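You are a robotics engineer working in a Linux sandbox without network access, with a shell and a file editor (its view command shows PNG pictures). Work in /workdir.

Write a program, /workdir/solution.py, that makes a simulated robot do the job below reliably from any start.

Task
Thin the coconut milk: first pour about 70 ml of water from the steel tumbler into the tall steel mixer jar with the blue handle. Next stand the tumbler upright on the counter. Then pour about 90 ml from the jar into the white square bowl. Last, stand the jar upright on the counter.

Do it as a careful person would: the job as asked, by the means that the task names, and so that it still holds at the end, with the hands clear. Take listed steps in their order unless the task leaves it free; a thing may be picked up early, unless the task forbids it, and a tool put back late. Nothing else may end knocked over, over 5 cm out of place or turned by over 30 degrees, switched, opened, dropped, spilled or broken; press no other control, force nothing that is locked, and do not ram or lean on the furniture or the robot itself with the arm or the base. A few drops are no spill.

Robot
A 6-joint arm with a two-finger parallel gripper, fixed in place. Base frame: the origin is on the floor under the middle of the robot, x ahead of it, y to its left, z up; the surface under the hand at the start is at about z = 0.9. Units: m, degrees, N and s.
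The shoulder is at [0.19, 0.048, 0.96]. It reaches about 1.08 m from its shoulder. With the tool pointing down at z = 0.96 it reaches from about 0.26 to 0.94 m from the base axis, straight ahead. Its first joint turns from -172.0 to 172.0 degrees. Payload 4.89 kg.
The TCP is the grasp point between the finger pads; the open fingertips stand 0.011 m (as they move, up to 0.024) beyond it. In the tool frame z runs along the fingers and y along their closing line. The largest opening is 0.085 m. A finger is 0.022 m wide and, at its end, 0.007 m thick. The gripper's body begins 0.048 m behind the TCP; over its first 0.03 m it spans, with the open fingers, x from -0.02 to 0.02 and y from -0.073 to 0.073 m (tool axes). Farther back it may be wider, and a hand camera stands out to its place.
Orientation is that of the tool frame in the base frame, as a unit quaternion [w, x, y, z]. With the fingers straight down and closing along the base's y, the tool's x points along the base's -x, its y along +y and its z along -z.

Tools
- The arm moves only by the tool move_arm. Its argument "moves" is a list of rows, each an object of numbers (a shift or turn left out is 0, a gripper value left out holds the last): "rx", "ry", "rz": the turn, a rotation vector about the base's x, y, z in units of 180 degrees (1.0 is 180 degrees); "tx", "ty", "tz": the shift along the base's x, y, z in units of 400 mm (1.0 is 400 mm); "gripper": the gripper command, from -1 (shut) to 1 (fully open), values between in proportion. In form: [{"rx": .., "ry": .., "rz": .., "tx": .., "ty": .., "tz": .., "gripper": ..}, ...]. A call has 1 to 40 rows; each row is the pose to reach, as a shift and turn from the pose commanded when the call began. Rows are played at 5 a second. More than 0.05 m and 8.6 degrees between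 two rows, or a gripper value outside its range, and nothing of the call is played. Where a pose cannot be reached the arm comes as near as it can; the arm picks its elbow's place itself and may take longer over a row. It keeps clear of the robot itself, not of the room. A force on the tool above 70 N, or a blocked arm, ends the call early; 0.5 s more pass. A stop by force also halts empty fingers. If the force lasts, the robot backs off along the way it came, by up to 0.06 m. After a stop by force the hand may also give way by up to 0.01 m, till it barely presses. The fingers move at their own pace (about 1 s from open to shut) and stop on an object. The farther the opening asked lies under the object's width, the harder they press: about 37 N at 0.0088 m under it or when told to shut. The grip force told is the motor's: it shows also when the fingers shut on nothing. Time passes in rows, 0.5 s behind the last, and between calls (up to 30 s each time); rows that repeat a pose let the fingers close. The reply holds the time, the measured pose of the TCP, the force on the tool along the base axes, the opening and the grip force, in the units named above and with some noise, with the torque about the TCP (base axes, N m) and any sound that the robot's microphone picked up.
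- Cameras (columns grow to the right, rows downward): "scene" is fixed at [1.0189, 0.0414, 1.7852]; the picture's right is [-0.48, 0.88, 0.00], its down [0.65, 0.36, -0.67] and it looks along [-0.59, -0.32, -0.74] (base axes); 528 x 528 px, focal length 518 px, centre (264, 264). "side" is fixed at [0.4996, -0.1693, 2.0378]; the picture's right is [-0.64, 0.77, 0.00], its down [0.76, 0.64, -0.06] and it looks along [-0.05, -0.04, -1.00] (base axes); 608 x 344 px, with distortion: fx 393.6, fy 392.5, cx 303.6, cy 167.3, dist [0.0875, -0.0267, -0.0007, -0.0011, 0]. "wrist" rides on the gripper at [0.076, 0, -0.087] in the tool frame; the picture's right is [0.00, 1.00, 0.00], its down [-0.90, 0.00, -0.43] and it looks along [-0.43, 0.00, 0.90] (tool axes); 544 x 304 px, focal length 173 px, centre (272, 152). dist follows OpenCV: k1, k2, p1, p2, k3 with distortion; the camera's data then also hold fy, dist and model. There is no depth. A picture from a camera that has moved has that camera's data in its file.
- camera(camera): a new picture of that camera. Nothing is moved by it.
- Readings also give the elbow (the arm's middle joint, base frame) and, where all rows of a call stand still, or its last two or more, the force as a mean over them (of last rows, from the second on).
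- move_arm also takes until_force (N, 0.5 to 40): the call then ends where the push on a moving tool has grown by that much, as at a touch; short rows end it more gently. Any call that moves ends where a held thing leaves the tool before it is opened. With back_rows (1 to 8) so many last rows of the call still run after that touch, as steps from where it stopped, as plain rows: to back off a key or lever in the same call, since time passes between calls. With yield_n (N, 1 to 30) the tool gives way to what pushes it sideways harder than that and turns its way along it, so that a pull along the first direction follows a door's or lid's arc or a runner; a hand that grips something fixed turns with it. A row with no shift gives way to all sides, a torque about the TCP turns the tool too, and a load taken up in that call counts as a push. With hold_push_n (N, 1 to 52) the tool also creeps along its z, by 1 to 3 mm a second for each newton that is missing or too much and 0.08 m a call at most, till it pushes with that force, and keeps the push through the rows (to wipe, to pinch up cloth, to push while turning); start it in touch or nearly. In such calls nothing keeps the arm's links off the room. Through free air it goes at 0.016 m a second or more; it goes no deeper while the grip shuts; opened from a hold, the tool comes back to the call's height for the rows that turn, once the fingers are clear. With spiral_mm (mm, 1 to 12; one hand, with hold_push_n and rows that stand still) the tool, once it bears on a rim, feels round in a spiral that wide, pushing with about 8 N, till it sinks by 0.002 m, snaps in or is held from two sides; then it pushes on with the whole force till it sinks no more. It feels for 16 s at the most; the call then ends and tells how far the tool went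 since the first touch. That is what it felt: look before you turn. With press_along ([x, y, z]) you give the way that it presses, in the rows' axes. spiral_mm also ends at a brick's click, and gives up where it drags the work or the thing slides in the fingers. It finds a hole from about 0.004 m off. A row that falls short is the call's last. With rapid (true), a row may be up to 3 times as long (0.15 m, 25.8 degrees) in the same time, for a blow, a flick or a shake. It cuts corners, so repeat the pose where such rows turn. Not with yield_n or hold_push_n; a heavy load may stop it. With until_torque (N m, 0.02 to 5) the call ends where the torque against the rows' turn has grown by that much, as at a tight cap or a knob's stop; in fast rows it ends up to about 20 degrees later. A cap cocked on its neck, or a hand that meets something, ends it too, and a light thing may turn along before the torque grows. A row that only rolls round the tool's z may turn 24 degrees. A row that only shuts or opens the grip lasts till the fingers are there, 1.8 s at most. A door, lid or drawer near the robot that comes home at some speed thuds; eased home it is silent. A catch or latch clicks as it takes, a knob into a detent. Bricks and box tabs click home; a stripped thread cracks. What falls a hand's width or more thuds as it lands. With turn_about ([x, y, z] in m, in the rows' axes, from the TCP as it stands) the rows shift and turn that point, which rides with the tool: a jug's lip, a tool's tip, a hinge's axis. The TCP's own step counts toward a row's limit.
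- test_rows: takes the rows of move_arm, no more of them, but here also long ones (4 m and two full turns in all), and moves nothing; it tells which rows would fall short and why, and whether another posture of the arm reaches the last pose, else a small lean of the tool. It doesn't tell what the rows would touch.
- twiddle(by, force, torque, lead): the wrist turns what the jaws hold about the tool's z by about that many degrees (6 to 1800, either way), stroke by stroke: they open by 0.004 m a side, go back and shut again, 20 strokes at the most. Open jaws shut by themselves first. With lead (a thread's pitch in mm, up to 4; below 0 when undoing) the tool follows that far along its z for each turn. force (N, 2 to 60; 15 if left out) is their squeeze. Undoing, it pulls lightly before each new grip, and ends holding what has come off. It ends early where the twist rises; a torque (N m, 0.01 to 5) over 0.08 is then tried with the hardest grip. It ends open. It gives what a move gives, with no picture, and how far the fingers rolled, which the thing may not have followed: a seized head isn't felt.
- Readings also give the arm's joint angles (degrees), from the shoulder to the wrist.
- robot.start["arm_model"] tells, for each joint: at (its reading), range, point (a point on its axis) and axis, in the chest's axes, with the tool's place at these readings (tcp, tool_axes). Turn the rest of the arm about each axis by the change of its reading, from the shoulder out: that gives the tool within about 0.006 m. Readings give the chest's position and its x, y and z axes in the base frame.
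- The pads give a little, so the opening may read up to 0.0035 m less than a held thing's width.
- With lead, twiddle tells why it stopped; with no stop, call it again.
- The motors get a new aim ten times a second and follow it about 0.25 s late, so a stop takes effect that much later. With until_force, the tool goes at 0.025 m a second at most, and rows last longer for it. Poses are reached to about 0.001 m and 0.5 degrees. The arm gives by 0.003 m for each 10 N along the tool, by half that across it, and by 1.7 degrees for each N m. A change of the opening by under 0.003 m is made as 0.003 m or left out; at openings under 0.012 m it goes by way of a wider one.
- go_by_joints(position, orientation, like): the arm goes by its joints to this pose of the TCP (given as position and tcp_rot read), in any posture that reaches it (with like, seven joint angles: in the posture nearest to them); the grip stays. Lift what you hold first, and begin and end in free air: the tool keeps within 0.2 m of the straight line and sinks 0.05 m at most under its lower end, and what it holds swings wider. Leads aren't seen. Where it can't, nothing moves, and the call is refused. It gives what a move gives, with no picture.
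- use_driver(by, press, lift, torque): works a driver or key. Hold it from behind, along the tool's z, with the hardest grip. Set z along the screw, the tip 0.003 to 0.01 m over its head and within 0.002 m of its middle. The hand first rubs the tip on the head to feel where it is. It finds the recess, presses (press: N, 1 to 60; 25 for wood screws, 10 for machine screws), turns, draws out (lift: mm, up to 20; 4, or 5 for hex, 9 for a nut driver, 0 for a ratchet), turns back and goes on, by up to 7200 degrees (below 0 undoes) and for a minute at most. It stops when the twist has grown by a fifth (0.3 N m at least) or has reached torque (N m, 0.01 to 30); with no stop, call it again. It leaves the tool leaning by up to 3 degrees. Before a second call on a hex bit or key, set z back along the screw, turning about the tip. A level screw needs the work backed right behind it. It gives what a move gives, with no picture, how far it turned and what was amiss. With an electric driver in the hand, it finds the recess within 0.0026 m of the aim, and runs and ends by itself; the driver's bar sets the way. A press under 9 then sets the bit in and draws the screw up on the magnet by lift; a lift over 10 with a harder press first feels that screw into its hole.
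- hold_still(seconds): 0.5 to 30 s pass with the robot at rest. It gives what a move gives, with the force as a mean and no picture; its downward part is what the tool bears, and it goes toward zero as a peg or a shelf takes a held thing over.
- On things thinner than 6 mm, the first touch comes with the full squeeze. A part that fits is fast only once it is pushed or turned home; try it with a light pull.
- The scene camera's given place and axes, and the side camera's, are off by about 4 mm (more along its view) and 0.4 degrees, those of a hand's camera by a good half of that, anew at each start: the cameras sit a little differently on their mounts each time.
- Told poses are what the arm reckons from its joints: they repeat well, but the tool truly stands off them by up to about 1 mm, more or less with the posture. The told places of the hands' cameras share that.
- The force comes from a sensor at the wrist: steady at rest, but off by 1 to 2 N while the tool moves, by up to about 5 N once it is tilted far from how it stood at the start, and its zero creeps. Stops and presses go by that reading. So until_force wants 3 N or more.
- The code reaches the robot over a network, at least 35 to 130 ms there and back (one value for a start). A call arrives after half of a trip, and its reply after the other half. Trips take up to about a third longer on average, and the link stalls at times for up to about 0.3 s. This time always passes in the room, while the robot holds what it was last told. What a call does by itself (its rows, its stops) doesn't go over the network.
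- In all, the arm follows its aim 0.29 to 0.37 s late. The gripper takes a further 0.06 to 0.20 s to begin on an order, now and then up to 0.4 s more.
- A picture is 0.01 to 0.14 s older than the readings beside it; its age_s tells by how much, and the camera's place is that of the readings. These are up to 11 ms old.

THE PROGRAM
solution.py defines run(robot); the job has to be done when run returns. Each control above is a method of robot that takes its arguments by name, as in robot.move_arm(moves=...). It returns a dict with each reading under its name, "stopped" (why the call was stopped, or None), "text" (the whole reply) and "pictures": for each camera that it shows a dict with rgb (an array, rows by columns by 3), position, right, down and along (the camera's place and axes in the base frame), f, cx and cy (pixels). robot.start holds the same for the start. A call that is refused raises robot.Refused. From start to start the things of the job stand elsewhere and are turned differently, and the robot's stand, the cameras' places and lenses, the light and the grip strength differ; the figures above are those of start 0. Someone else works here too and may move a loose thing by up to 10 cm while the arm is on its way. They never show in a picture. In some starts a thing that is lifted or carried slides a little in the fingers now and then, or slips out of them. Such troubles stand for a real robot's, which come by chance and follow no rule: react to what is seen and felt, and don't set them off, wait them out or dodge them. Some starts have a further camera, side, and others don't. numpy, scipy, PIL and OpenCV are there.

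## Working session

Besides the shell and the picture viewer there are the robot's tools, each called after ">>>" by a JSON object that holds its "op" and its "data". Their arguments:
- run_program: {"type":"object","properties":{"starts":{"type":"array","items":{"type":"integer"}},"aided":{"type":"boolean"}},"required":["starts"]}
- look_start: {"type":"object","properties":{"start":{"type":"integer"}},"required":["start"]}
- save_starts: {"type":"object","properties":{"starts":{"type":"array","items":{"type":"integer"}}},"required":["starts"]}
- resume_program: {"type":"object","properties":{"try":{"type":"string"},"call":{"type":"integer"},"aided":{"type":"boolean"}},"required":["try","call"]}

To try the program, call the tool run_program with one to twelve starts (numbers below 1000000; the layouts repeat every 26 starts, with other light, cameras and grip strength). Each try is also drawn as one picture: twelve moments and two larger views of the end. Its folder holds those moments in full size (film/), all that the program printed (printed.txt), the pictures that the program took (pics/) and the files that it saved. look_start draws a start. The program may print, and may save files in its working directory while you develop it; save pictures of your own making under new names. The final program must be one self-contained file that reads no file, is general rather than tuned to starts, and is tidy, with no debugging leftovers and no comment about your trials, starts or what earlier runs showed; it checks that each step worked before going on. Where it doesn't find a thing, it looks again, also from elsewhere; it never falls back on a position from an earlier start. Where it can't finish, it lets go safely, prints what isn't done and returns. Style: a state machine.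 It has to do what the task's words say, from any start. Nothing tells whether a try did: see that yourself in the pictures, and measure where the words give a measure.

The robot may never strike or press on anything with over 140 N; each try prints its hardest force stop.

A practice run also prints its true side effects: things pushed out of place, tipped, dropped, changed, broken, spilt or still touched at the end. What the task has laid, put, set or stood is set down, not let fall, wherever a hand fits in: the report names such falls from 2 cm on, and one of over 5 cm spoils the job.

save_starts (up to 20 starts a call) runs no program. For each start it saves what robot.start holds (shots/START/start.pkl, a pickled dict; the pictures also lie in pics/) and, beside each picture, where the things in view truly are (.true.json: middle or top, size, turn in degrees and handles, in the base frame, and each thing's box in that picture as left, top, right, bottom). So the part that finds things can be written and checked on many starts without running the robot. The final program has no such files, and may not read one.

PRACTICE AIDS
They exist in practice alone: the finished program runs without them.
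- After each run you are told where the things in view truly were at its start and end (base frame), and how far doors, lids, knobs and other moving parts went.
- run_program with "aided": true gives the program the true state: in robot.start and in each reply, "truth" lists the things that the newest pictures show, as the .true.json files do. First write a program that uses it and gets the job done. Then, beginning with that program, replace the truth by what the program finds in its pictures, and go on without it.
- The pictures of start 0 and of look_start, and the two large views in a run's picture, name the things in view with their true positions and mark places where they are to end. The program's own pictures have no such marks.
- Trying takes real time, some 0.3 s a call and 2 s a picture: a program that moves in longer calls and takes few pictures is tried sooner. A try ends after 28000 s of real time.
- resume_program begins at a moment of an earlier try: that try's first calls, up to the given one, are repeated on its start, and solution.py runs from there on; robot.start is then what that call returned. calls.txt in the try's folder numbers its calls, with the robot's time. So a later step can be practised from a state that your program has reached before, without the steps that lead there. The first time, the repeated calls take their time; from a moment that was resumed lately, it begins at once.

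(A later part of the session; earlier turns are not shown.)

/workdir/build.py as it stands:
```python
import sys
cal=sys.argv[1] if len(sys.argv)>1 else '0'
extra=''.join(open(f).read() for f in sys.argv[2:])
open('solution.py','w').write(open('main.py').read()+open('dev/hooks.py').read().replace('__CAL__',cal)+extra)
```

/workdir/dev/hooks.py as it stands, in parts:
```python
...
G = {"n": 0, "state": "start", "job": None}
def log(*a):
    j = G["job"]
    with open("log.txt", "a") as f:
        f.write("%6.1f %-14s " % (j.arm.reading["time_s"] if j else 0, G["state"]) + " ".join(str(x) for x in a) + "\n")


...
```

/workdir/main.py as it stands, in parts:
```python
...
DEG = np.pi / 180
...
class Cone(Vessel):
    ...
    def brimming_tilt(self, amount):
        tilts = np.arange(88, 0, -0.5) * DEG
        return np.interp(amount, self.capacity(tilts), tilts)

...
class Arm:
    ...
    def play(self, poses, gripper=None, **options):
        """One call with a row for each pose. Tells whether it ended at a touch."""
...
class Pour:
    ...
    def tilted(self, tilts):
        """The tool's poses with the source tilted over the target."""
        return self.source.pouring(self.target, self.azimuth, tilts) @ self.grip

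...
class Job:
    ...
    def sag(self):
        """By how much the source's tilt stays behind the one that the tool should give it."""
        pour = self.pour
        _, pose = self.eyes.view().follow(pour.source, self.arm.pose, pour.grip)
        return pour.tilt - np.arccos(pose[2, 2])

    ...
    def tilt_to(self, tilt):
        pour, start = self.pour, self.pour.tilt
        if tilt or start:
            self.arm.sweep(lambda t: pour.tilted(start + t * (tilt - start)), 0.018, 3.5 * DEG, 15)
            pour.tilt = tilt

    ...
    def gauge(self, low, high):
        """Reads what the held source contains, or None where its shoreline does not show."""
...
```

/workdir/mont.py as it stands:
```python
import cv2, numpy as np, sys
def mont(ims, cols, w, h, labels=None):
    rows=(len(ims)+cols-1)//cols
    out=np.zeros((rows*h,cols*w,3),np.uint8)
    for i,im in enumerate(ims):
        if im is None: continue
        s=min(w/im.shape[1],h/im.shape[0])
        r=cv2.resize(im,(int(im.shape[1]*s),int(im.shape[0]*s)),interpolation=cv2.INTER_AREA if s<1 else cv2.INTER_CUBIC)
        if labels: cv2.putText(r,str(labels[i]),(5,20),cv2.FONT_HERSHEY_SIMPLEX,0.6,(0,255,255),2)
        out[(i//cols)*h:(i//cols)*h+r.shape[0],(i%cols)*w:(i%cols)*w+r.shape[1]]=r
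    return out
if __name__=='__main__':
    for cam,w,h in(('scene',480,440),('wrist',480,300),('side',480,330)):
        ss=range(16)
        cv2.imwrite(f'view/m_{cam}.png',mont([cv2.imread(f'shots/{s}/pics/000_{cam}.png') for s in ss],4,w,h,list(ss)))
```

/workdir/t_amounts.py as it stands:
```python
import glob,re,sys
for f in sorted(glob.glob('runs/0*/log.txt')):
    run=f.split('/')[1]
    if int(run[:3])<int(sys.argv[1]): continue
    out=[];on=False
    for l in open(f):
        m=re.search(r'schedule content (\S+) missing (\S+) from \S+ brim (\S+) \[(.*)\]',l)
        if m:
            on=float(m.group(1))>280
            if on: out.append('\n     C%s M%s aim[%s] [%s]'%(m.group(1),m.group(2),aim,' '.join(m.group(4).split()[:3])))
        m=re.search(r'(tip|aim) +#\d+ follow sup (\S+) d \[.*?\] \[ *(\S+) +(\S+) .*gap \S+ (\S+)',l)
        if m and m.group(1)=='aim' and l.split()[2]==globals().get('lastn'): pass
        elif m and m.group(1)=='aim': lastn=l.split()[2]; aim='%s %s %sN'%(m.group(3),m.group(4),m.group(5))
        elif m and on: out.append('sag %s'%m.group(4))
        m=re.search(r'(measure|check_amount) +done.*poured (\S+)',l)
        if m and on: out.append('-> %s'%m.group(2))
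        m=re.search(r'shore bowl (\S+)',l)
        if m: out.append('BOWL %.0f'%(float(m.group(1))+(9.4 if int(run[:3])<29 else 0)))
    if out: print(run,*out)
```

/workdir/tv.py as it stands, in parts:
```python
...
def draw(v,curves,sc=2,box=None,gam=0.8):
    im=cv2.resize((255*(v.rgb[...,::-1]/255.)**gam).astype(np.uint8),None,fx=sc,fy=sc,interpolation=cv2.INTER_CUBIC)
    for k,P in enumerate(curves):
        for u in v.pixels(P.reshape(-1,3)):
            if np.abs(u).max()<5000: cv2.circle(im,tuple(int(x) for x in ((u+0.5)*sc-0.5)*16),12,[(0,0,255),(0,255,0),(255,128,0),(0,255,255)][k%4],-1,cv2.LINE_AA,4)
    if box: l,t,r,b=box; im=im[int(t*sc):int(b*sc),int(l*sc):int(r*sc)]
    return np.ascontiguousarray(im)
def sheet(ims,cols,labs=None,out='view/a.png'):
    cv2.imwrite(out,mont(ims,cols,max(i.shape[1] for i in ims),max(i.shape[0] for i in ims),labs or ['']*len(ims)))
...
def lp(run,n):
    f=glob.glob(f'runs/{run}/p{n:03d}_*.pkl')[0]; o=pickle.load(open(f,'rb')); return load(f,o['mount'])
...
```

>>> {"op": "run_program", "data": {"starts": [117,105,106,107,108,109,110,111,112,113,115,119]}}

```text
start 117: the program ran to its end; ended at 498 s after 239 calls; force stops 0; side effects: none; picture: runs/036_start117/film.png
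truly, at the start (base frame, m): steel tumbler middle [0.617, -0.794, 0.953], turned -27.0 degrees; mixer jar middle [0.582, -0.471, 1.008], turned -1.0 degrees; black granite counter top [0.85, -0.4, 0.9], turned -90.0 degrees; square bowl middle [0.791, -0.183, 0.932], turned -79.0 degrees
truly, at the end (base frame, m): steel tumbler middle [0.617, -0.794, 0.953], turned -34.0 degrees; mixer jar middle [0.585, -0.358, 1.008], turned 5.0 degrees; black granite counter top [0.85, -0.4, 0.9], turned -90.0 degrees; square bowl middle [0.791, -0.183, 0.932], turned -79.0 degrees
truly, parts that move: mixer speed dial turns from 0 (shut) to 105 (open) degrees: -0 at the start, -0 to -0 on the way, -0 at the end; socket switch turns from -8 (shut) to 8 (open) degrees: 8 at the start, 8 to 8 on the way, 8 at the end; kitchen scale tare button slides from 0 (shut) to 2 (open) mm: -0 at the start, -0 to -0 on the way, -0 at the end; top left counter unit drawer slides from 0 (shut) to 475 (open) mm: 0 at the start, 0 to 0 on the way, 0 at the end
measure tumbler full 157.5 model 157.5 poured 0.0
measure tumbler full 157.5 model 85.1 poured 69.0
Poured about 69 ml from the tumbler into the jar; the tumbler stands upright.
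measure jar full 513.5 model 513.5 poured 0.0
measure jar full 513.5 model 449.0 poured 60.5
measure jar full 513.5 model 438.5 poured 71.0
measure jar full 513.5 model 440.0 poured 73.5
Setback in 'aim': the jar has slid in the fingers.
check_bowl jar full 512.1 model 440.0 poured 72.1
measure jar full 512.1 model 435.1 poured 73.0
Setback in 'aim': the jar has slid in the fingers.
check_bowl jar full 512.8 model 435.1 poured 73.7
measure jar full 512.8 model 416.3 poured 100.5
check_bowl jar full 510.0 model 416.3 poured 97.7
Poured about 98 ml from the jar into the bowl; the jar stands upright.

start 105: the program ran to its end; ended at 295 s after 146 calls; force stops 0; side effects: none; picture: runs/036_start105/film.png
truly, at the start (base frame, m): steel tumbler middle [0.57, -0.71, 0.953], turned 50.0 degrees; mixer jar middle [0.52, -0.414, 1.008], turned -107.0 degrees; black granite counter top [0.85, -0.35, 0.9], turned -90.0 degrees; square bowl middle [0.791, -0.133, 0.932], turned -79.0 degrees
truly, at the end (base frame, m): steel tumbler middle [0.57, -0.71, 0.953], turned 50.0 degrees; mixer jar middle [0.502, -0.42, 1.008], turned -110.0 degrees; black granite counter top [0.85, -0.35, 0.9], turned -90.0 degrees; square bowl middle [0.791, -0.133, 0.932], turned -79.0 degrees
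truly, parts that move: mixer speed dial turns from 0 (shut) to 105 (open) degrees: -0 at the start, -0 to -0 on the way, -0 at the end; socket switch turns from -8 (shut) to 8 (open) degrees: 8 at the start, 8 to 8 on the way, 8 at the end; mixer reset button slides from 0 (shut) to 3 (open) mm: -0 at the start, -0 to -0 on the way, -0 at the end
measure tumbler full 162.0 model 162.0 poured 0.0
measure tumbler full 162.0 model 87.2 poured 73.0
Poured about 73 ml from the tumbler into the jar; the tumbler stands upright.
Setback in 'lift': the jar has slid in the fingers.
Setback in 'set_down': stopped in row 3: the held thing left the tool; the commanded pose is now the measured one.
measure jar full 497.5 model 497.5 poured 0.0
measure jar full 497.5 model 424.7 poured 72.0
measure jar full 497.5 model 401.0 poured 100.5
check_bowl jar full 502.8 model 401.0 poured 105.8
Poured about 106 ml from the jar into the bowl; the jar stands upright.

start 106: the program ran to its end; ended at 258 s after 126 calls; force stops 0; side effects: none; picture: runs/036_start106/film.png
truly, at the start (base frame, m): steel tumbler middle [0.559, -0.683, 0.953], turned -61.0 degrees; mixer jar middle [0.421, -0.187, 1.008], turned 173.0 degrees; black granite counter top [0.8, -0.35, 0.9], turned -90.0 degrees; square bowl middle [0.741, -0.133, 0.932], turned -79.0 degrees
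truly, at the end (base frame, m): steel tumbler middle [0.558, -0.684, 0.953], turned -57.0 degrees; mixer jar middle [0.42, -0.185, 1.008], turned 167.0 degrees; black granite counter top [0.8, -0.35, 0.9], turned -90.0 degrees; square bowl middle [0.741, -0.133, 0.932], turned -79.0 degrees
truly, parts that move: mixer speed dial turns from 0 (shut) to 105 (open) degrees: -0 at the start, -0 to -0 on the way, -0 at the end; mixer reset button slides from 0 (shut) to 3 (open) mm: -0 at the start, -0 to -0 on the way, -0 at the end
measure tumbler full 185.5 model 185.5 poured 0.0
measure tumbler full 185.5 model 110.7 poured 73.0
Poured about 73 ml from the tumbler into the jar; the tumbler stands upright.
measure jar full 512.5 model 512.5 poured 0.0
measure jar full 512.5 model 439.4 poured 72.5
measure jar full 512.5 model 423.5 poured 92.0
check_bowl jar full 512.9 model 423.5 poured 92.3
Poured about 92 ml from the jar into the bowl; the jar stands upright.

start 107: the program ran to its end; ended at 209 s after 100 calls; force stops 0; side effects: none; picture: runs/036_start107/film.png
truly, at the start (base frame, m): steel tumbler middle [0.56, -0.69, 0.953], turned 32.0 degrees; mixer jar middle [0.533, -0.35, 1.008], turned 105.0 degrees; black granite counter top [0.85, -0.35, 0.9], turned -90.0 degrees; square bowl middle [0.791, -0.133, 0.932], turned -79.0 degrees
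truly, at the end (base frame, m): steel tumbler middle [0.56, -0.69, 0.953], turned 33.0 degrees; mixer jar middle [0.532, -0.353, 1.008], turned 109.0 degrees; black granite counter top [0.85, -0.35, 0.9], turned -90.0 degrees; square bowl middle [0.791, -0.133, 0.932], turned -79.0 degrees
truly, parts that move: mixer speed dial turns from 0 (shut) to 105 (open) degrees: -0 at the start, -0 to -0 on the way, -0 at the end
measure tumbler full 159.0 model 159.0 poured 0.0
measure tumbler full 159.0 model 87.8 poured 67.0
Poured about 67 ml from the tumbler into the jar; the tumbler stands upright.
measure jar full 510.0 model 510.0 poured 0.0
measure jar full 510.0 model 430.3 poured 83.5
check_bowl jar full 508.9 model 430.3 poured 82.5
Poured about 82 ml from the jar into the bowl; the jar stands upright.

start 108: the program ran to its end; ended at 243 s after 118 calls; force stops 0; side effects: none; picture: runs/036_start108/film.png
truly, at the start (base frame, m): steel tumbler middle [0.547, -0.622, 0.953], turned -70.0 degrees; mixer jar middle [0.46, -0.113, 1.008], turned -142.0 degrees; black granite counter top [0.85, -0.3, 0.9], turned -90.0 degrees; square bowl middle [0.791, -0.083, 0.932], turned -79.0 degrees
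truly, at the end (base frame, m): steel tumbler middle [0.547, -0.622, 0.953], turned -69.0 degrees; mixer jar middle [0.461, -0.112, 1.008], turned -142.0 degrees; black granite counter top [0.85, -0.3, 0.9], turned -90.0 degrees; square bowl middle [0.791, -0.083, 0.932], turned -79.0 degrees
truly, parts that move: mixer speed dial turns from 0 (shut) to 105 (open) degrees: -0 at the start, -0 to -0 on the way, -0 at the end; mixer reset button slides from 0 (shut) to 3 (open) mm: -0 at the start, -0 to -0 on the way, -0 at the end
measure tumbler full 157.0 model 157.0 poured 0.0
measure tumbler full 157.0 model 83.1 poured 71.5
Poured about 72 ml from the tumbler into the jar; the tumbler stands upright.
measure jar full 515.5 model 515.5 poured 0.0
measure jar full 515.5 model 448.0 poured 63.5
measure jar full 515.5 model 427.4 poured 89.0
check_bowl jar full 516.2 model 427.4 poured 89.7
Poured about 90 ml from the jar into the bowl; the jar stands upright.

start 109: the program ran to its end; ended at 301 s after 156 calls; force stops 0; side effects: none; picture: runs/036_start109/film.png
truly, at the start (base frame, m): steel tumbler middle [0.423, -0.706, 0.953], turned 38.0 degrees; mixer jar middle [0.426, -0.103, 1.008], turned -160.0 degrees; black granite counter top [0.8, -0.3, 0.9], turned -90.0 degrees; square bowl middle [0.741, -0.083, 0.932], turned -79.0 degrees
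truly, at the end (base frame, m): steel tumbler middle [0.424, -0.707, 0.953], turned 33.0 degrees; mixer jar middle [0.399, -0.075, 1.008], turned -169.0 degrees; black granite counter top [0.8, -0.3, 0.9], turned -90.0 degrees; square bowl middle [0.741, -0.083, 0.932], turned -79.0 degrees
truly, parts that move: top right counter unit drawer slides from 0 (shut) to 475 (open) mm: 0 at the start, 0 to 0 on the way, 0 at the end; socket switch turns from -8 (shut) to 8 (open) degrees: 8 at the start, 8 to 8 on the way, 8 at the end; second right counter unit drawer slides from 0 (shut) to 475 (open) mm: 0 at the start, 0 to 0 on the way, 0 at the end
measure tumbler full 206.5 model 206.5 poured 0.0
measure tumbler full 206.5 model 206.5 poured -3.0
measure tumbler full 206.5 model 134.7 poured 68.0
Poured about 68 ml from the tumbler into the jar; the tumbler stands upright.
Setback in 'lift': the jar has slid in the fingers.
measure jar full 515.5 model 515.5 poured 0.0
measure jar full 515.5 model 445.4 poured 67.5
measure jar full 515.5 model 429.8 poured 85.5
check_bowl jar full 516.9 model 429.8 poured 86.9
Poured about 87 ml from the jar into the bowl; the jar stands upright.

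start 110: the program ran to its end; ended at 241 s after 119 calls; force stops 0; side effects: none; picture: runs/036_start110/film.png
truly, at the start (base frame, m): steel tumbler middle [0.581, -0.625, 0.953], turned -23.0 degrees; mixer jar middle [0.627, -0.414, 1.008], turned 53.0 degrees; black granite counter top [0.9, -0.3, 0.9], turned -90.0 degrees; square bowl middle [0.841, -0.083, 0.932], turned -79.0 degrees
truly, at the end (base frame, m): steel tumbler middle [0.579, -0.625, 0.953], turned -30.0 degrees; mixer jar middle [0.624, -0.413, 1.008], turned 59.0 degrees; black granite counter top [0.9, -0.3, 0.9], turned -90.0 degrees; square bowl middle [0.841, -0.083, 0.932], turned -79.0 degrees
truly, parts that move: mixer speed dial turns from 0 (shut) to 105 (open) degrees: -0 at the start, -0 to -0 on the way, -0 at the end; mixer reset button slides from 0 (shut) to 3 (open) mm: -0 at the start, -0 to -0 on the way, -0 at the end
measure tumbler full 163.0 model 163.0 poured 0.0
measure tumbler full 163.0 model 91.8 poured 67.0
Poured about 67 ml from the tumbler into the jar; the tumbler stands upright.
measure jar full 520.5 model 520.5 poured 0.0
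measure jar full 520.5 model 441.7 poured 82.0
measure jar full 520.5 model 435.5 poured 87.0
check_bowl jar full 515.6 model 435.5 poured 82.1
Poured about 82 ml from the jar into the bowl; the jar stands upright.

start 111: the program ran to its end; ended at 282 s after 136 calls; force stops 0; side effects: none; picture: runs/036_start111/film.png
truly, at the start (base frame, m): steel tumbler middle [0.584, -0.513, 0.953], turned -73.0 degrees; mixer jar middle [0.45, -0.342, 1.008], turned 0.0 degrees; black granite counter top [0.8, -0.35, 0.9], turned -90.0 degrees; square bowl middle [0.741, -0.133, 0.932], turned -79.0 degrees
truly, at the end (base frame, m): steel tumbler middle [0.583, -0.514, 0.953], turned -79.0 degrees; mixer jar middle [0.451, -0.345, 1.008], turned -5.0 degrees; black granite counter top [0.8, -0.35, 0.9], turned -90.0 degrees; square bowl middle [0.741, -0.133, 0.932], turned -79.0 degrees
truly, parts that move: mixer speed dial turns from 0 (shut) to 105 (open) degrees: -0 at the start, -0 to -0 on the way, -0 at the end; mixer reset button slides from 0 (shut) to 3 (open) mm: -0 at the start, -0 to -0 on the way, -0 at the end; top left counter unit drawer slides from 0 (shut) to 475 (open) mm: 0 at the start, 0 to 0 on the way, 0 at the end
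measure tumbler full 196.0 model 196.0 poured 0.0
measure tumbler full 196.0 model 122.7 poured 70.5
Poured about 70 ml from the tumbler into the jar; the tumbler stands upright.
measure jar full 514.0 model 514.0 poured 0.0
measure jar full 514.0 model 440.6 poured 73.0
measure jar full 514.0 model 431.9 poured 80.5
measure jar full 514.0 model 428.6 poured 84.5
check_bowl jar full 511.6 model 428.6 poured 82.0
Poured about 82 ml from the jar into the bowl; the jar stands upright.

start 112: the program ran to its end; ended at 295 s after 146 calls; force stops 0; side effects: none; picture: runs/036_start112/film.png
truly, at the start (base frame, m): steel tumbler middle [0.539, -0.632, 0.953], turned 46.0 degrees; mixer jar middle [0.488, -0.16, 1.008], turned 125.0 degrees; black granite counter top [0.85, -0.3, 0.9], turned -90.0 degrees; square bowl middle [0.791, -0.083, 0.932], turned -79.0 degrees
truly, at the end (base frame, m): steel tumbler middle [0.538, -0.633, 0.953], turned 39.0 degrees; mixer jar middle [0.486, -0.167, 1.008], turned 137.0 degrees; black granite counter top [0.85, -0.3, 0.9], turned -90.0 degrees; square bowl middle [0.791, -0.083, 0.932], turned -79.0 degrees
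truly, parts that move: mixer speed dial turns from 0 (shut) to 105 (open) degrees: -0 at the start, -0 to -0 on the way, -0 at the end; mixer reset button slides from 0 (shut) to 3 (open) mm: -0 at the start, -0 to -0 on the way, -0 at the end
measure tumbler full 196.0 model 196.0 poured 0.0
measure tumbler full 196.0 model 121.5 poured 72.5
Poured about 72 ml from the tumbler into the jar; the tumbler stands upright.
measure jar full 510.5 model 510.5 poured 0.0
measure jar full 510.5 model 441.0 poured 66.5
Setback in 'aim': the jar has slid in the fingers.
check_bowl jar full 513.6 model 441.0 poured 69.7
measure jar full 513.6 model 424.1 poured 91.5
check_bowl jar full 516.4 model 424.1 poured 94.3
Poured about 94 ml from the jar into the bowl; the jar stands upright.

start 113: the program ran to its end; ended at 237 s after 122 calls; force stops 0; side effects: none; picture: runs/036_start113/film.png
truly, at the start (base frame, m): steel tumbler middle [0.382, -0.602, 0.953], turned 53.0 degrees; mixer jar middle [0.518, -0.331, 1.008], turned 94.0 degrees; black granite counter top [0.8, -0.35, 0.9], turned -90.0 degrees; square bowl middle [0.741, -0.133, 0.932], turned -79.0 degrees
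truly, at the end (base frame, m): steel tumbler middle [0.382, -0.602, 0.953], turned 53.0 degrees; mixer jar middle [0.517, -0.332, 1.008], turned 98.0 degrees; black granite counter top [0.8, -0.35, 0.9], turned -90.0 degrees; square bowl middle [0.741, -0.133, 0.932], turned -79.0 degrees
truly, parts that move: top right counter unit drawer slides from 0 (shut) to 475 (open) mm: 0 at the start, 0 to 0 on the way, 0 at the end
measure tumbler full 191.5 model 191.5 poured 0.0
measure tumbler full 191.5 model 118.8 poured 69.5
Poured about 70 ml from the tumbler into the jar; the tumbler stands upright.
measure jar full 514.5 model 514.5 poured 0.0
measure jar full 514.5 model 441.1 poured 73.0
measure jar full 514.5 model 416.0 poured 102.5
check_bowl jar full 513.5 model 416.0 poured 101.5
Poured about 101 ml from the jar into the bowl; the jar stands upright.

start 115: the program ran to its end; ended at 225 s after 118 calls; force stops 0; side effects: none; picture: runs/036_start115/film.png
truly, at the start (base frame, m): steel tumbler middle [0.577, -0.578, 0.953], turned 34.0 degrees; mixer jar middle [0.466, -0.255, 1.008], turned -89.0 degrees; black granite counter top [0.8, -0.3, 0.9], turned -90.0 degrees; square bowl middle [0.741, -0.083, 0.932], turned -79.0 degrees
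truly, at the end (base frame, m): steel tumbler middle [0.577, -0.578, 0.953], turned 34.0 degrees; mixer jar middle [0.466, -0.255, 1.008], turned -88.0 degrees; black granite counter top [0.8, -0.3, 0.9], turned -90.0 degrees; square bowl middle [0.741, -0.083, 0.932], turned -79.0 degrees
truly, parts that move: mixer speed dial turns from 0 (shut) to 105 (open) degrees: -0 at the start, -0 to -0 on the way, -0 at the end; mixer reset button slides from 0 (shut) to 3 (open) mm: -0 at the start, -0 to -0 on the way, -0 at the end; mixer coupler turns from 0 (shut) to 360 (open) degrees: -0 at the start, -0 to -0 on the way, -0 at the end
measure tumbler full 178.0 model 178.0 poured 0.0
measure tumbler full 178.0 model 104.4 poured 71.0
Poured about 71 ml from the tumbler into the jar; the tumbler stands upright.
measure jar full 508.5 model 508.5 poured 0.0
measure jar full 508.5 model 433.6 poured 75.5
measure jar full 508.5 model 413.5 poured 99.0
check_bowl jar full 509.9 model 413.5 poured 100.4
Poured about 100 ml from the jar into the bowl; the jar stands upright.

start 119: the program ran to its end; ended at 257 s after 124 calls; force stops 0; side effects: none; picture: runs/036_start119/film.png
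truly, at the start (base frame, m): steel tumbler middle [0.465, -0.65, 0.953], turned 37.0 degrees; mixer jar middle [0.438, -0.412, 1.008], turned 114.0 degrees; black granite counter top [0.85, -0.3, 0.9], turned -90.0 degrees; square bowl middle [0.791, -0.083, 0.932], turned -79.0 degrees
truly, at the end (base frame, m): steel tumbler middle [0.465, -0.649, 0.953], turned 36.0 degrees; mixer jar middle [0.44, -0.413, 1.008], turned 109.0 degrees; black granite counter top [0.85, -0.3, 0.9], turned -90.0 degrees; square bowl middle [0.791, -0.083, 0.932], turned -79.0 degrees
truly, parts that move: top right counter unit drawer slides from 0 (shut) to 475 (open) mm: 0 at the start, 0 to 0 on the way, 0 at the end
measure tumbler full 184.0 model 184.0 poured 0.0
measure tumbler full 184.0 model 111.6 poured 69.0
Poured about 69 ml from the tumbler into the jar; the tumbler stands upright.
measure jar full 515.5 model 515.5 poured 0.0
measure jar full 515.5 model 443.9 poured 70.0
measure jar full 515.5 model 427.4 poured 90.0
check_bowl jar full 516.5 model 427.4 poured 91.0
Poured about 91 ml from the jar into the bowl; the jar stands upright.
```

```bash
cd /workdir; python3 t_amounts.py 36; cat tv.py; cat f_fit2.py; ls runs/036_start113/*.pkl | xargs -n1 basename | tr '\n' ' '
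```

```text
036_start105 
     C497.5 M90.0 aim[3.17 -2.63 18.4N] [61.64 63.27 63.93] sag -0.26 sag -0.26 sag 0.02 -> 72.0 
     C424.7 M18.0 aim[0.39 -2.66 18.6N] [63.42 63.86 64.04] sag -0. sag 0.62 sag -0.01 -> 100.5 BOWL 108
036_start106 
     C512.5 M90.0 aim[0.25 -1.83 30.5N] [61.16 62.77 63.42] sag 0.07 sag 0.21 sag -0.01 -> 72.5 
     C439.4 M17.5 aim[-0.23 -1.59 30.6N] [62.92 63.34 63.51] sag 0.05 sag 0.25 sag 0.34 -> 92.0 BOWL 92
036_start107 
     C510.0 M90.0 aim[-1.02 -1.18 31.9N] [61.24 62.85 63.5] sag -0.41 sag -0.66 sag -0.4 -> 83.5 BOWL 82
036_start108 
     C515.5 M90.0 aim[0.07 -1.58 31.2N] [61.06 62.67 63.31] sag -0.07 sag 0.12 sag -0.26 -> 63.5 
     C448.0 M26.5 aim[-0.07 -1.42 30.3N] [62.72 63.32 63.56] sag -0.16 sag -0.17 sag -0.04 -> 89.0 BOWL 90
036_start109 
     C515.5 M90.0 aim[0.3 -2.23 24.2N] [61.06 62.67 63.31] sag 0.13 sag 0.57 sag 0.2 -> 67.5 
     C445.4 M22.5 aim[0.22 -1.83 23.6N] [62.77 63.29 63.5] sag 0.24 sag 0.01 sag -0.19 -> 85.5 BOWL 88
036_start110 
     C520.5 M90.0 aim[-0.06 -3.6 40.7N] [60.9 62.5 63.15] sag -0.31 sag -0.16 sag 0.01 -> 82.0 
     C441.7 M8.0 aim[-1.05 -0.95 40.2N] [62.73 62.92 63.] sag -0.34 sag -0.38 sag -0.61 -> 87.0 BOWL 80
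036_start111 
     C514.0 M90.0 aim[-0.03 -1.94 34.2N] [61.11 62.72 63.37] sag 0.27 sag 0.32 sag 0.29 -> 73.0 
     C440.6 M17.0 aim[0.16 -0.91 32.6N] [62.87 63.29 63.45] sag 0.11 sag 0.19 sag 0.12 -> 80.5 
     C431.9 M9.5 aim[0.16 -0.76 32.3N] [63.07 63.31 63.41] sag -0.29 sag 0.11 sag 0.16 -> 84.5 BOWL 81
036_start112 
     C510.5 M90.0 aim[-0.76 -1.66 30.7N] [61.22 62.84 63.48] sag 0.17 sag -0.09 sag 0.27 -> 66.5 BOWL 71 
     C441.0 M20.3 aim[-0.08 -1.73 30.7N] [62.89 63.38 63.57] sag -0.14 sag -0.27 sag 0.46 -> 91.5 BOWL 96
036_start113 
     C514.5 M90.0 aim[-3.31 -2.14 25.8N] [61.09 62.7 63.35] sag 0.32 sag 0.26 sag 0.58 -> 73.0 
     C441.1 M17.0 aim[-0.06 -1.45 25.7N] [62.86 63.27 63.44] sag 0.02 sag 0.25 sag 0.22 -> 102.5 BOWL 101
036_start115 
     C508.5 M90.0 aim[0.28 -1.71 36.7N] [61.28 62.9 63.55] sag 0.29 sag -0.1 sag -0.04 -> 75.5 
     C433.6 M14.5 aim[0.09 -1.83 36.1N] [63.08 63.44 63.58] sag -0.16 sag -0.07 sag 0.18 -> 99.0 BOWL 101
036_start117 
     C513.5 M90.0 aim[-1.9 -5.16 18.2N] [61.12 62.74 63.38] sag 0.11 sag -0.28 sag -0.26 -> 60.5 
     C449.0 M29.5 aim[-0.66 -3.05 17.9N] [62.72 63.37 63.64] sag -0.48 sag -0.05 sag 0.06 -> 71.0 
     C438.5 M19.0 aim[-0.65 -2.28 17.7N] [62.96 63.42 63.61] sag -3.57 -> 73.5 BOWL 72 
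     C440.0 M17.9 aim[5.61 -2.67 20.1N] [62.9 63.34 63.51] sag -0.11 sag -0.22 sag -0.12 -> 73.0 BOWL 74 
     C435.1 M16.3 aim[2.41 -2.03 19.7N] [63.05 63.45 63.61] sag -0.48 sag -0.14 sag -0.19 -> 100.5 BOWL 96
036_start119 
     C515.5 M90.0 aim[2.2 -2.05 21.7N] [61.06 62.67 63.31] sag -0.24 sag 0.23 sag 0. -> 70.0 
     C443.9 M20.0 aim[0.3 -2.01 21.5N] [62.79 63.27 63.46] sag -0.16 sag -0.39 sag -0.49 -> 90.0 BOWL 92
import sys,pickle,glob,time
from main import *
from mont import mont
np.set_printoptions(precision=4,suppress=True,linewidth=200)
def load(f,mount=np.eye(4)):
    f=sorted(glob.glob(f))[0]; o=pickle.load(open(f,'rb')); k,p=list(o['pictures'].items())[0]
    v=View(p,mount if k=='wrist' else np.eye(4)); v.o=o; v.name=f.split('/')[-1][:-4]; v.T={t['name']:t for t in o.get('truth',[])}; return v
def tpose(T,v):
    t=T[dict(tumbler='steel tumbler',jar='mixer jar',bowl='square bowl')[v.name]]
    return v.standing((np.array(t['centre'])-(0.027*heading(t['yaw']*DEG) if v.name=='jar' else 0))[:2],t['yaw']*DEG)
def draw(v,curves,sc=2,box=None,gam=0.8):
    im=cv2.resize((255*(v.rgb[...,::-1]/255.)**gam).astype(np.uint8),None,fx=sc,fy=sc,interpolation=cv2.INTER_CUBIC)
    for k,P in enumerate(curves):
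        for u in v.pixels(P.reshape(-1,3)):
            if np.abs(u).max()<5000: cv2.circle(im,tuple(int(x) for x in ((u+0.5)*sc-0.5)*16),12,[(0,0,255),(0,255,0),(255,128,0),(0,255,255)][k%4],-1,cv2.LINE_AA,4)
    if box: l,t,r,b=box; im=im[int(t*sc):int(b*sc),int(l*sc):int(r*sc)]
    return np.ascontiguousarray(im)
def sheet(ims,cols,labs=None,out='view/a.png'):
    cv2.imwrite(out,mont(ims,cols,max(i.shape[1] for i in ims),max(i.shape[0] for i in ims),labs or ['']*len(ims)))
def outl(v,ves,pose): return transform(pose,ves.outline(v.eye_in(pose))[:,0])
def lp(run,n):
    f=glob.glob(f'runs/{run}/p{n:03d}_*.pkl')[0]; o=pickle.load(open(f,'rb')); return load(f,o['mount'])
def held(v):
    p=v.o['pour']; ves=dict(tumbler=Tumbler,jar=Jar)[p['source']](); sup,pose=v.follow(ves,v.o['tool'],p['grip']); return ves,pose,sup
def shoreline(v,ves,pose,ml):
    up=pose[2,:3]; lv=np.linspace(-ves.depth-0.01,0,300); h=np.interp(ml,ves.amount(np.arccos(min(up[2],1)),lv),lv)
    L,ok=ves.shore(up,np.array([h]),v.eye_in(pose)); return transform(pose,L[ok][::2,0])
from f_data import *
from main import *
from scipy.optimize import least_squares
np.set_printoptions(precision=3,suppress=True,linewidth=200)
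R=[r for r in rounds(18) if r['name']=='jar' and r['run']!='029_start29' and not (r['run'][:3]=='020' and r['C']<400) and len(r['tilts'])==len(r['ends'])-3]; J=Jar()
for r in R:
    o=pickle.load(open(glob.glob('runs/%s/p%03d_*'%(r['run'],r['pics'][1]))[0],'rb')); p=o['pour']
    r['beside']=round(((p['yaw']-bearing(o['vessels']['jar'][:3,0]))/DEG)%360-180); g=p['planned_grip'] if 'planned_grip' in p else p['grip']
    r['side']=int(np.sign(g[1,0])); r['lean']=abs(g[2,0])>0.07; r['dev']=turn_of(p['grip']@np.linalg.inv(g))/DEG; r['mount']=1e3*place_of(o['mount']); r['gap']=o['reading']['finger_gap']*1e3
    r['got']=np.mean([r[k] for k in('gauge','bowl') if k in r])
TG=np.arange(50,76,0.25); CAP={m:J.amount(TG*DEG,m-J.mouth*np.sin(TG*DEG)) for m in (0,0.001)}
def series(r,trust):
    e=np.array(r['ends']); n=len(r['tilts']); cmd=e.copy(); true=e.copy()
    if r['run']>'031':
        al=0
        for k in range(n):
            cmd[k+1]+=al; sag=cmd[k+1]-r['tilts'][k]; al+=.55*(sag-al)
        cmd[n+1]+=al
    elif r['run']>'020': cmd[n+1]+=.6*(e[n]-r['tilts'][-1])
    s=cmd[1:n+1]-r['tilts']; f=0; true=cmd.copy()
    for k in range(n): f+=trust*(s[k]-f); true[k+1]-=f
    true[n+1:]-=f
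    t=np.arange(r['t'][0]-2,r['t'][-1],0.05); y=np.full(len(t),e[0])
    for k in range(n+2): y+=(true[k+1]-true[k])*ease((t-(r['t'][k]-1.9))/1.4)
    return y
def flow(C,y,m,k,p=2):
    cap=np.interp(y,TG,CAP[0]+(CAP[.001]-CAP[0])*m); left=C
    for c in cap: left-=0.05*k*(max(left-c,0)/50)**p
    return C-left
def resid(x,show=False):
    m,lk,trust,w,gain=x; out=[]; last=None
    for r in R:
        if r['run']!=last:
            done=0; C=445+r['water']; last=r['run']; C+=w*(r['C']-C); bias=0; r['first']=True
        else: r['first']=False
        pred=flow(C-done+bias,series(r,trust),m,np.exp(lk)); e=r['err']=r['got']-done-pred; out.append(e); bias+=gain*e
        if show: print(r['run'].ljust(12),'M %2.0f pred %3.0f err %+3.0f'%(r['M'],pred,e),r['force'],'beside %+d side %+d lean %d'%(r['beside'],r['side'],r['lean']),r['dev'].round(1),r['mount'].round(1),round(r['gap'],1))
        done=r['got']
    return np.array(out)
if __name__=='__main__':
    s=least_squares(resid,[-1,3,.7,.5,.5],diff_step=1e-3); print(s.x,np.exp(s.x[1])/2500,s.fun.std(),np.sqrt(np.diag(np.linalg.inv(s.jac.T@s.jac)))*s.fun.std())
    resid(s.x,True)
    F=[r for r in R if r['first']]
    print('first',np.std([r['err'] for r in F]),'later',np.mean([r['err'] for r in R if not r['first']]),np.std([r['err'] for r in R if not r['first']]))
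    for key in sorted({(r['beside'],r['side'],r['lean']) for r in F}):
        e=[r['err'] for r in F if (r['beside'],r['side'],r['lean'])==key]; print(key,len(e),np.mean(e).round(1),np.std(e).round(1))
p001_inspect_wrist.pkl p002_inspect_wrist.pkl p003_reach_wrist.pkl p004_reach_wrist.pkl p005_reach_wrist.pkl p006_lift_wrist.pkl p007_carry_wrist.pkl p008_carry_scene.pkl p009_carry_side.pkl p010_measure_wrist.pkl p011_measure_wrist.pkl p012_measure_wrist.pkl p013_aim_wrist.pkl p014_tip_wrist.pkl p015_tip_wrist.pkl p016_measure_wrist.pkl p017_measure_wrist.pkl p018_measure_wrist.pkl p019_set_down_wrist.pkl p020_check_standing_wrist.pkl p021_inspect_wrist.pkl p022_reach_wrist.pkl p023_reach_wrist.pkl p024_lift_wrist.pkl p025_carry_wrist.pkl p026_carry_scene.pkl p027_carry_side.pkl p028_measure_wrist.pkl p029_measure_wrist.pkl p030_measure_wrist.pkl p031_aim_wrist.pkl p032_tip_wrist.pkl p033_tip_wrist.pkl p034_tip_wrist.pkl p035_measure_wrist.pkl p036_measure_wrist.pkl p037_measure_wrist.pkl p038_measure_wrist.pkl p039_measure_wrist.pkl p040_measure_wrist.pkl p041_aim_wrist.pkl p042_tip_wrist.pkl p043_tip_wrist.pkl p044_tip_wrist.pkl p045_measure_wrist.pkl p046_measure_wrist.pkl p047_measure_wrist.pkl p048_set_down_wrist.pkl p049_check_standing_wrist.pkl p050_check_bowl_wrist.pkl 
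```

```bash
cd /workdir && cat > _a.py <<'E'
from tv import *
ims=[];labs=[]
for run,ns in (('036_start113',(31,32,33,34,41,42,43,44)),):
    for n in ns:
        v=lp(run,n); ims.append(draw(v,[],1.4,gam=1)); labs.append(v.name)
sheet(ims,2,labs)
E
python3 _a.py
```

```text
(no output)
```

View /workdir/view/a.png

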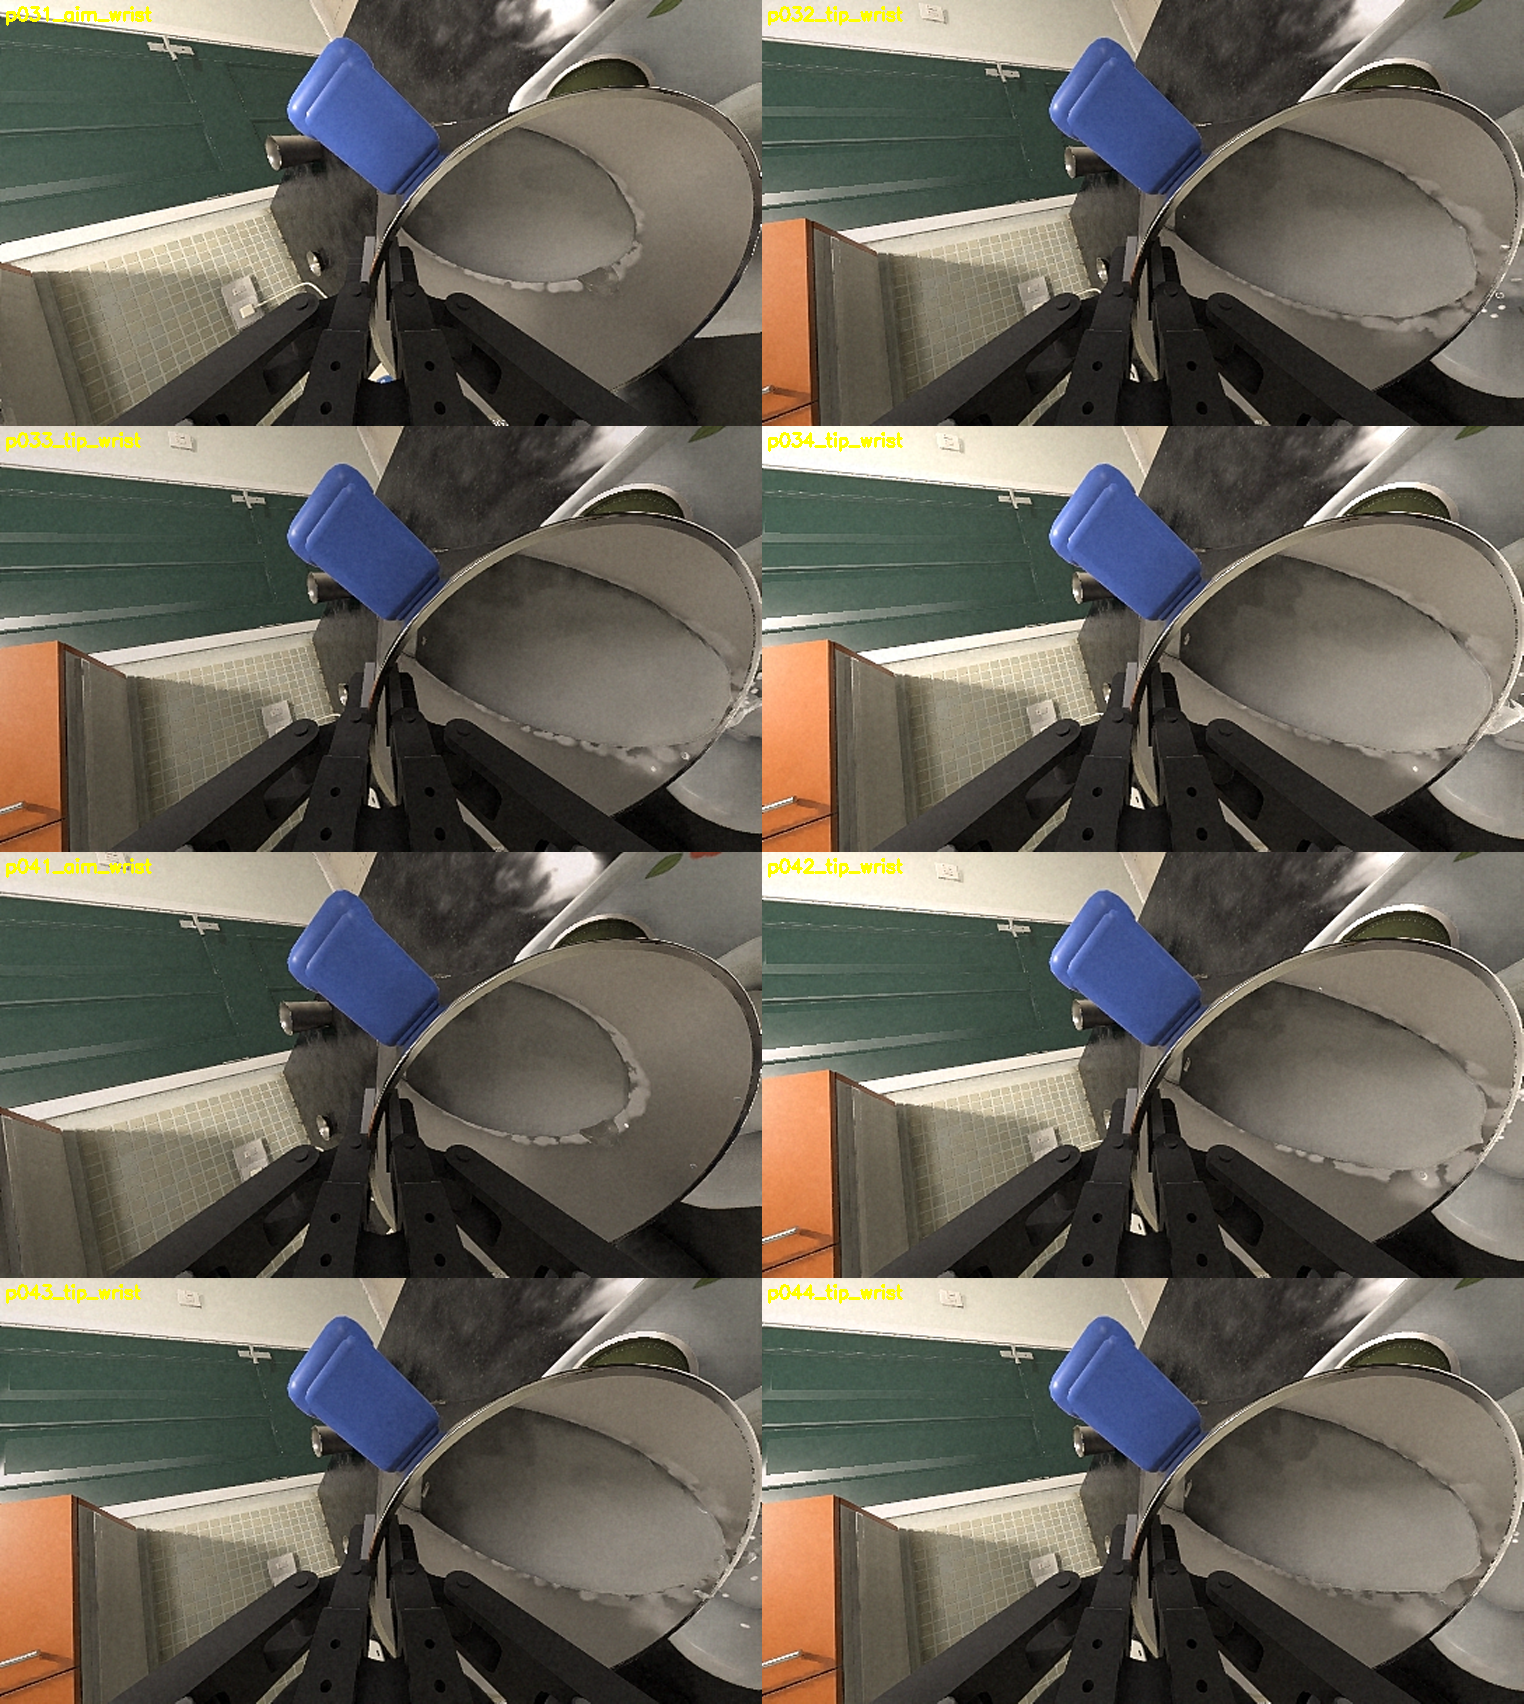

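```bash
cd /workdir && cat > dev/dips.py <<'E'


class DipJob(Job):
    def measure(self):
        pour = self.pour
        if pour.source is not self.jar:
            return super().measure()
        G["state"] = "measure"
        self.tilt_to(0.0)
        span = (pour.last - 70, pour.last + 20) if pour.full else pour.source.fills
        left = np.mean([self.gauge(*span) for _ in range(2)])
        if pour.full:
            print("DIP", pour.dip, "got %.1f" % (pour.last - left))
            log("DIP", pour.dip, "got %.1f" % (pour.last - left))
        pour.full = pour.full or left
        pour.content = pour.last = left
        pour.poured = pour.full - left
        return self.bring_back if pour.rounds >= 6 else self.aim

    def tip(self):
        pour = self.pour
        if pour.source is not self.jar:
            return super().tip()
        G["state"] = "tip"
        k = (pour.rounds + int(pour.full * 4)) % 6
        dwell, excess = [(0, 45), (3, 35), (0, 70), (3, 55), (0, 95), (3, 75)][k]
        peak = pour.source.brimming_tilt(pour.content - excess)
        rest = pour.tilt
        pour.dip = "dwell %d excess %d content %.1f from %.2f peak %.2f" % (dwell, excess, pour.content, pour.tilt / DEG, peak / DEG)
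        pour.content, pour.rounds = None, pour.rounds + 1
        tilts = np.concatenate([rest + (peak - rest) * pour.RAMP, [peak] * dwell, peak + (rest - peak) * pour.RAMP])
        self.arm.play(pour.tilted(tilts))
        self.sag()
        return self.measure

    def review(self):
        if self.pour.source is self.jar:
            return None if self.pour.rounds >= 6 else self.inspect
        return super().review()


def run(robot):
    DipJob(robot).run()
E
python3 build.py 0 dev/dips.py; python3 -c "import solution"
```

```text
(no output)
```

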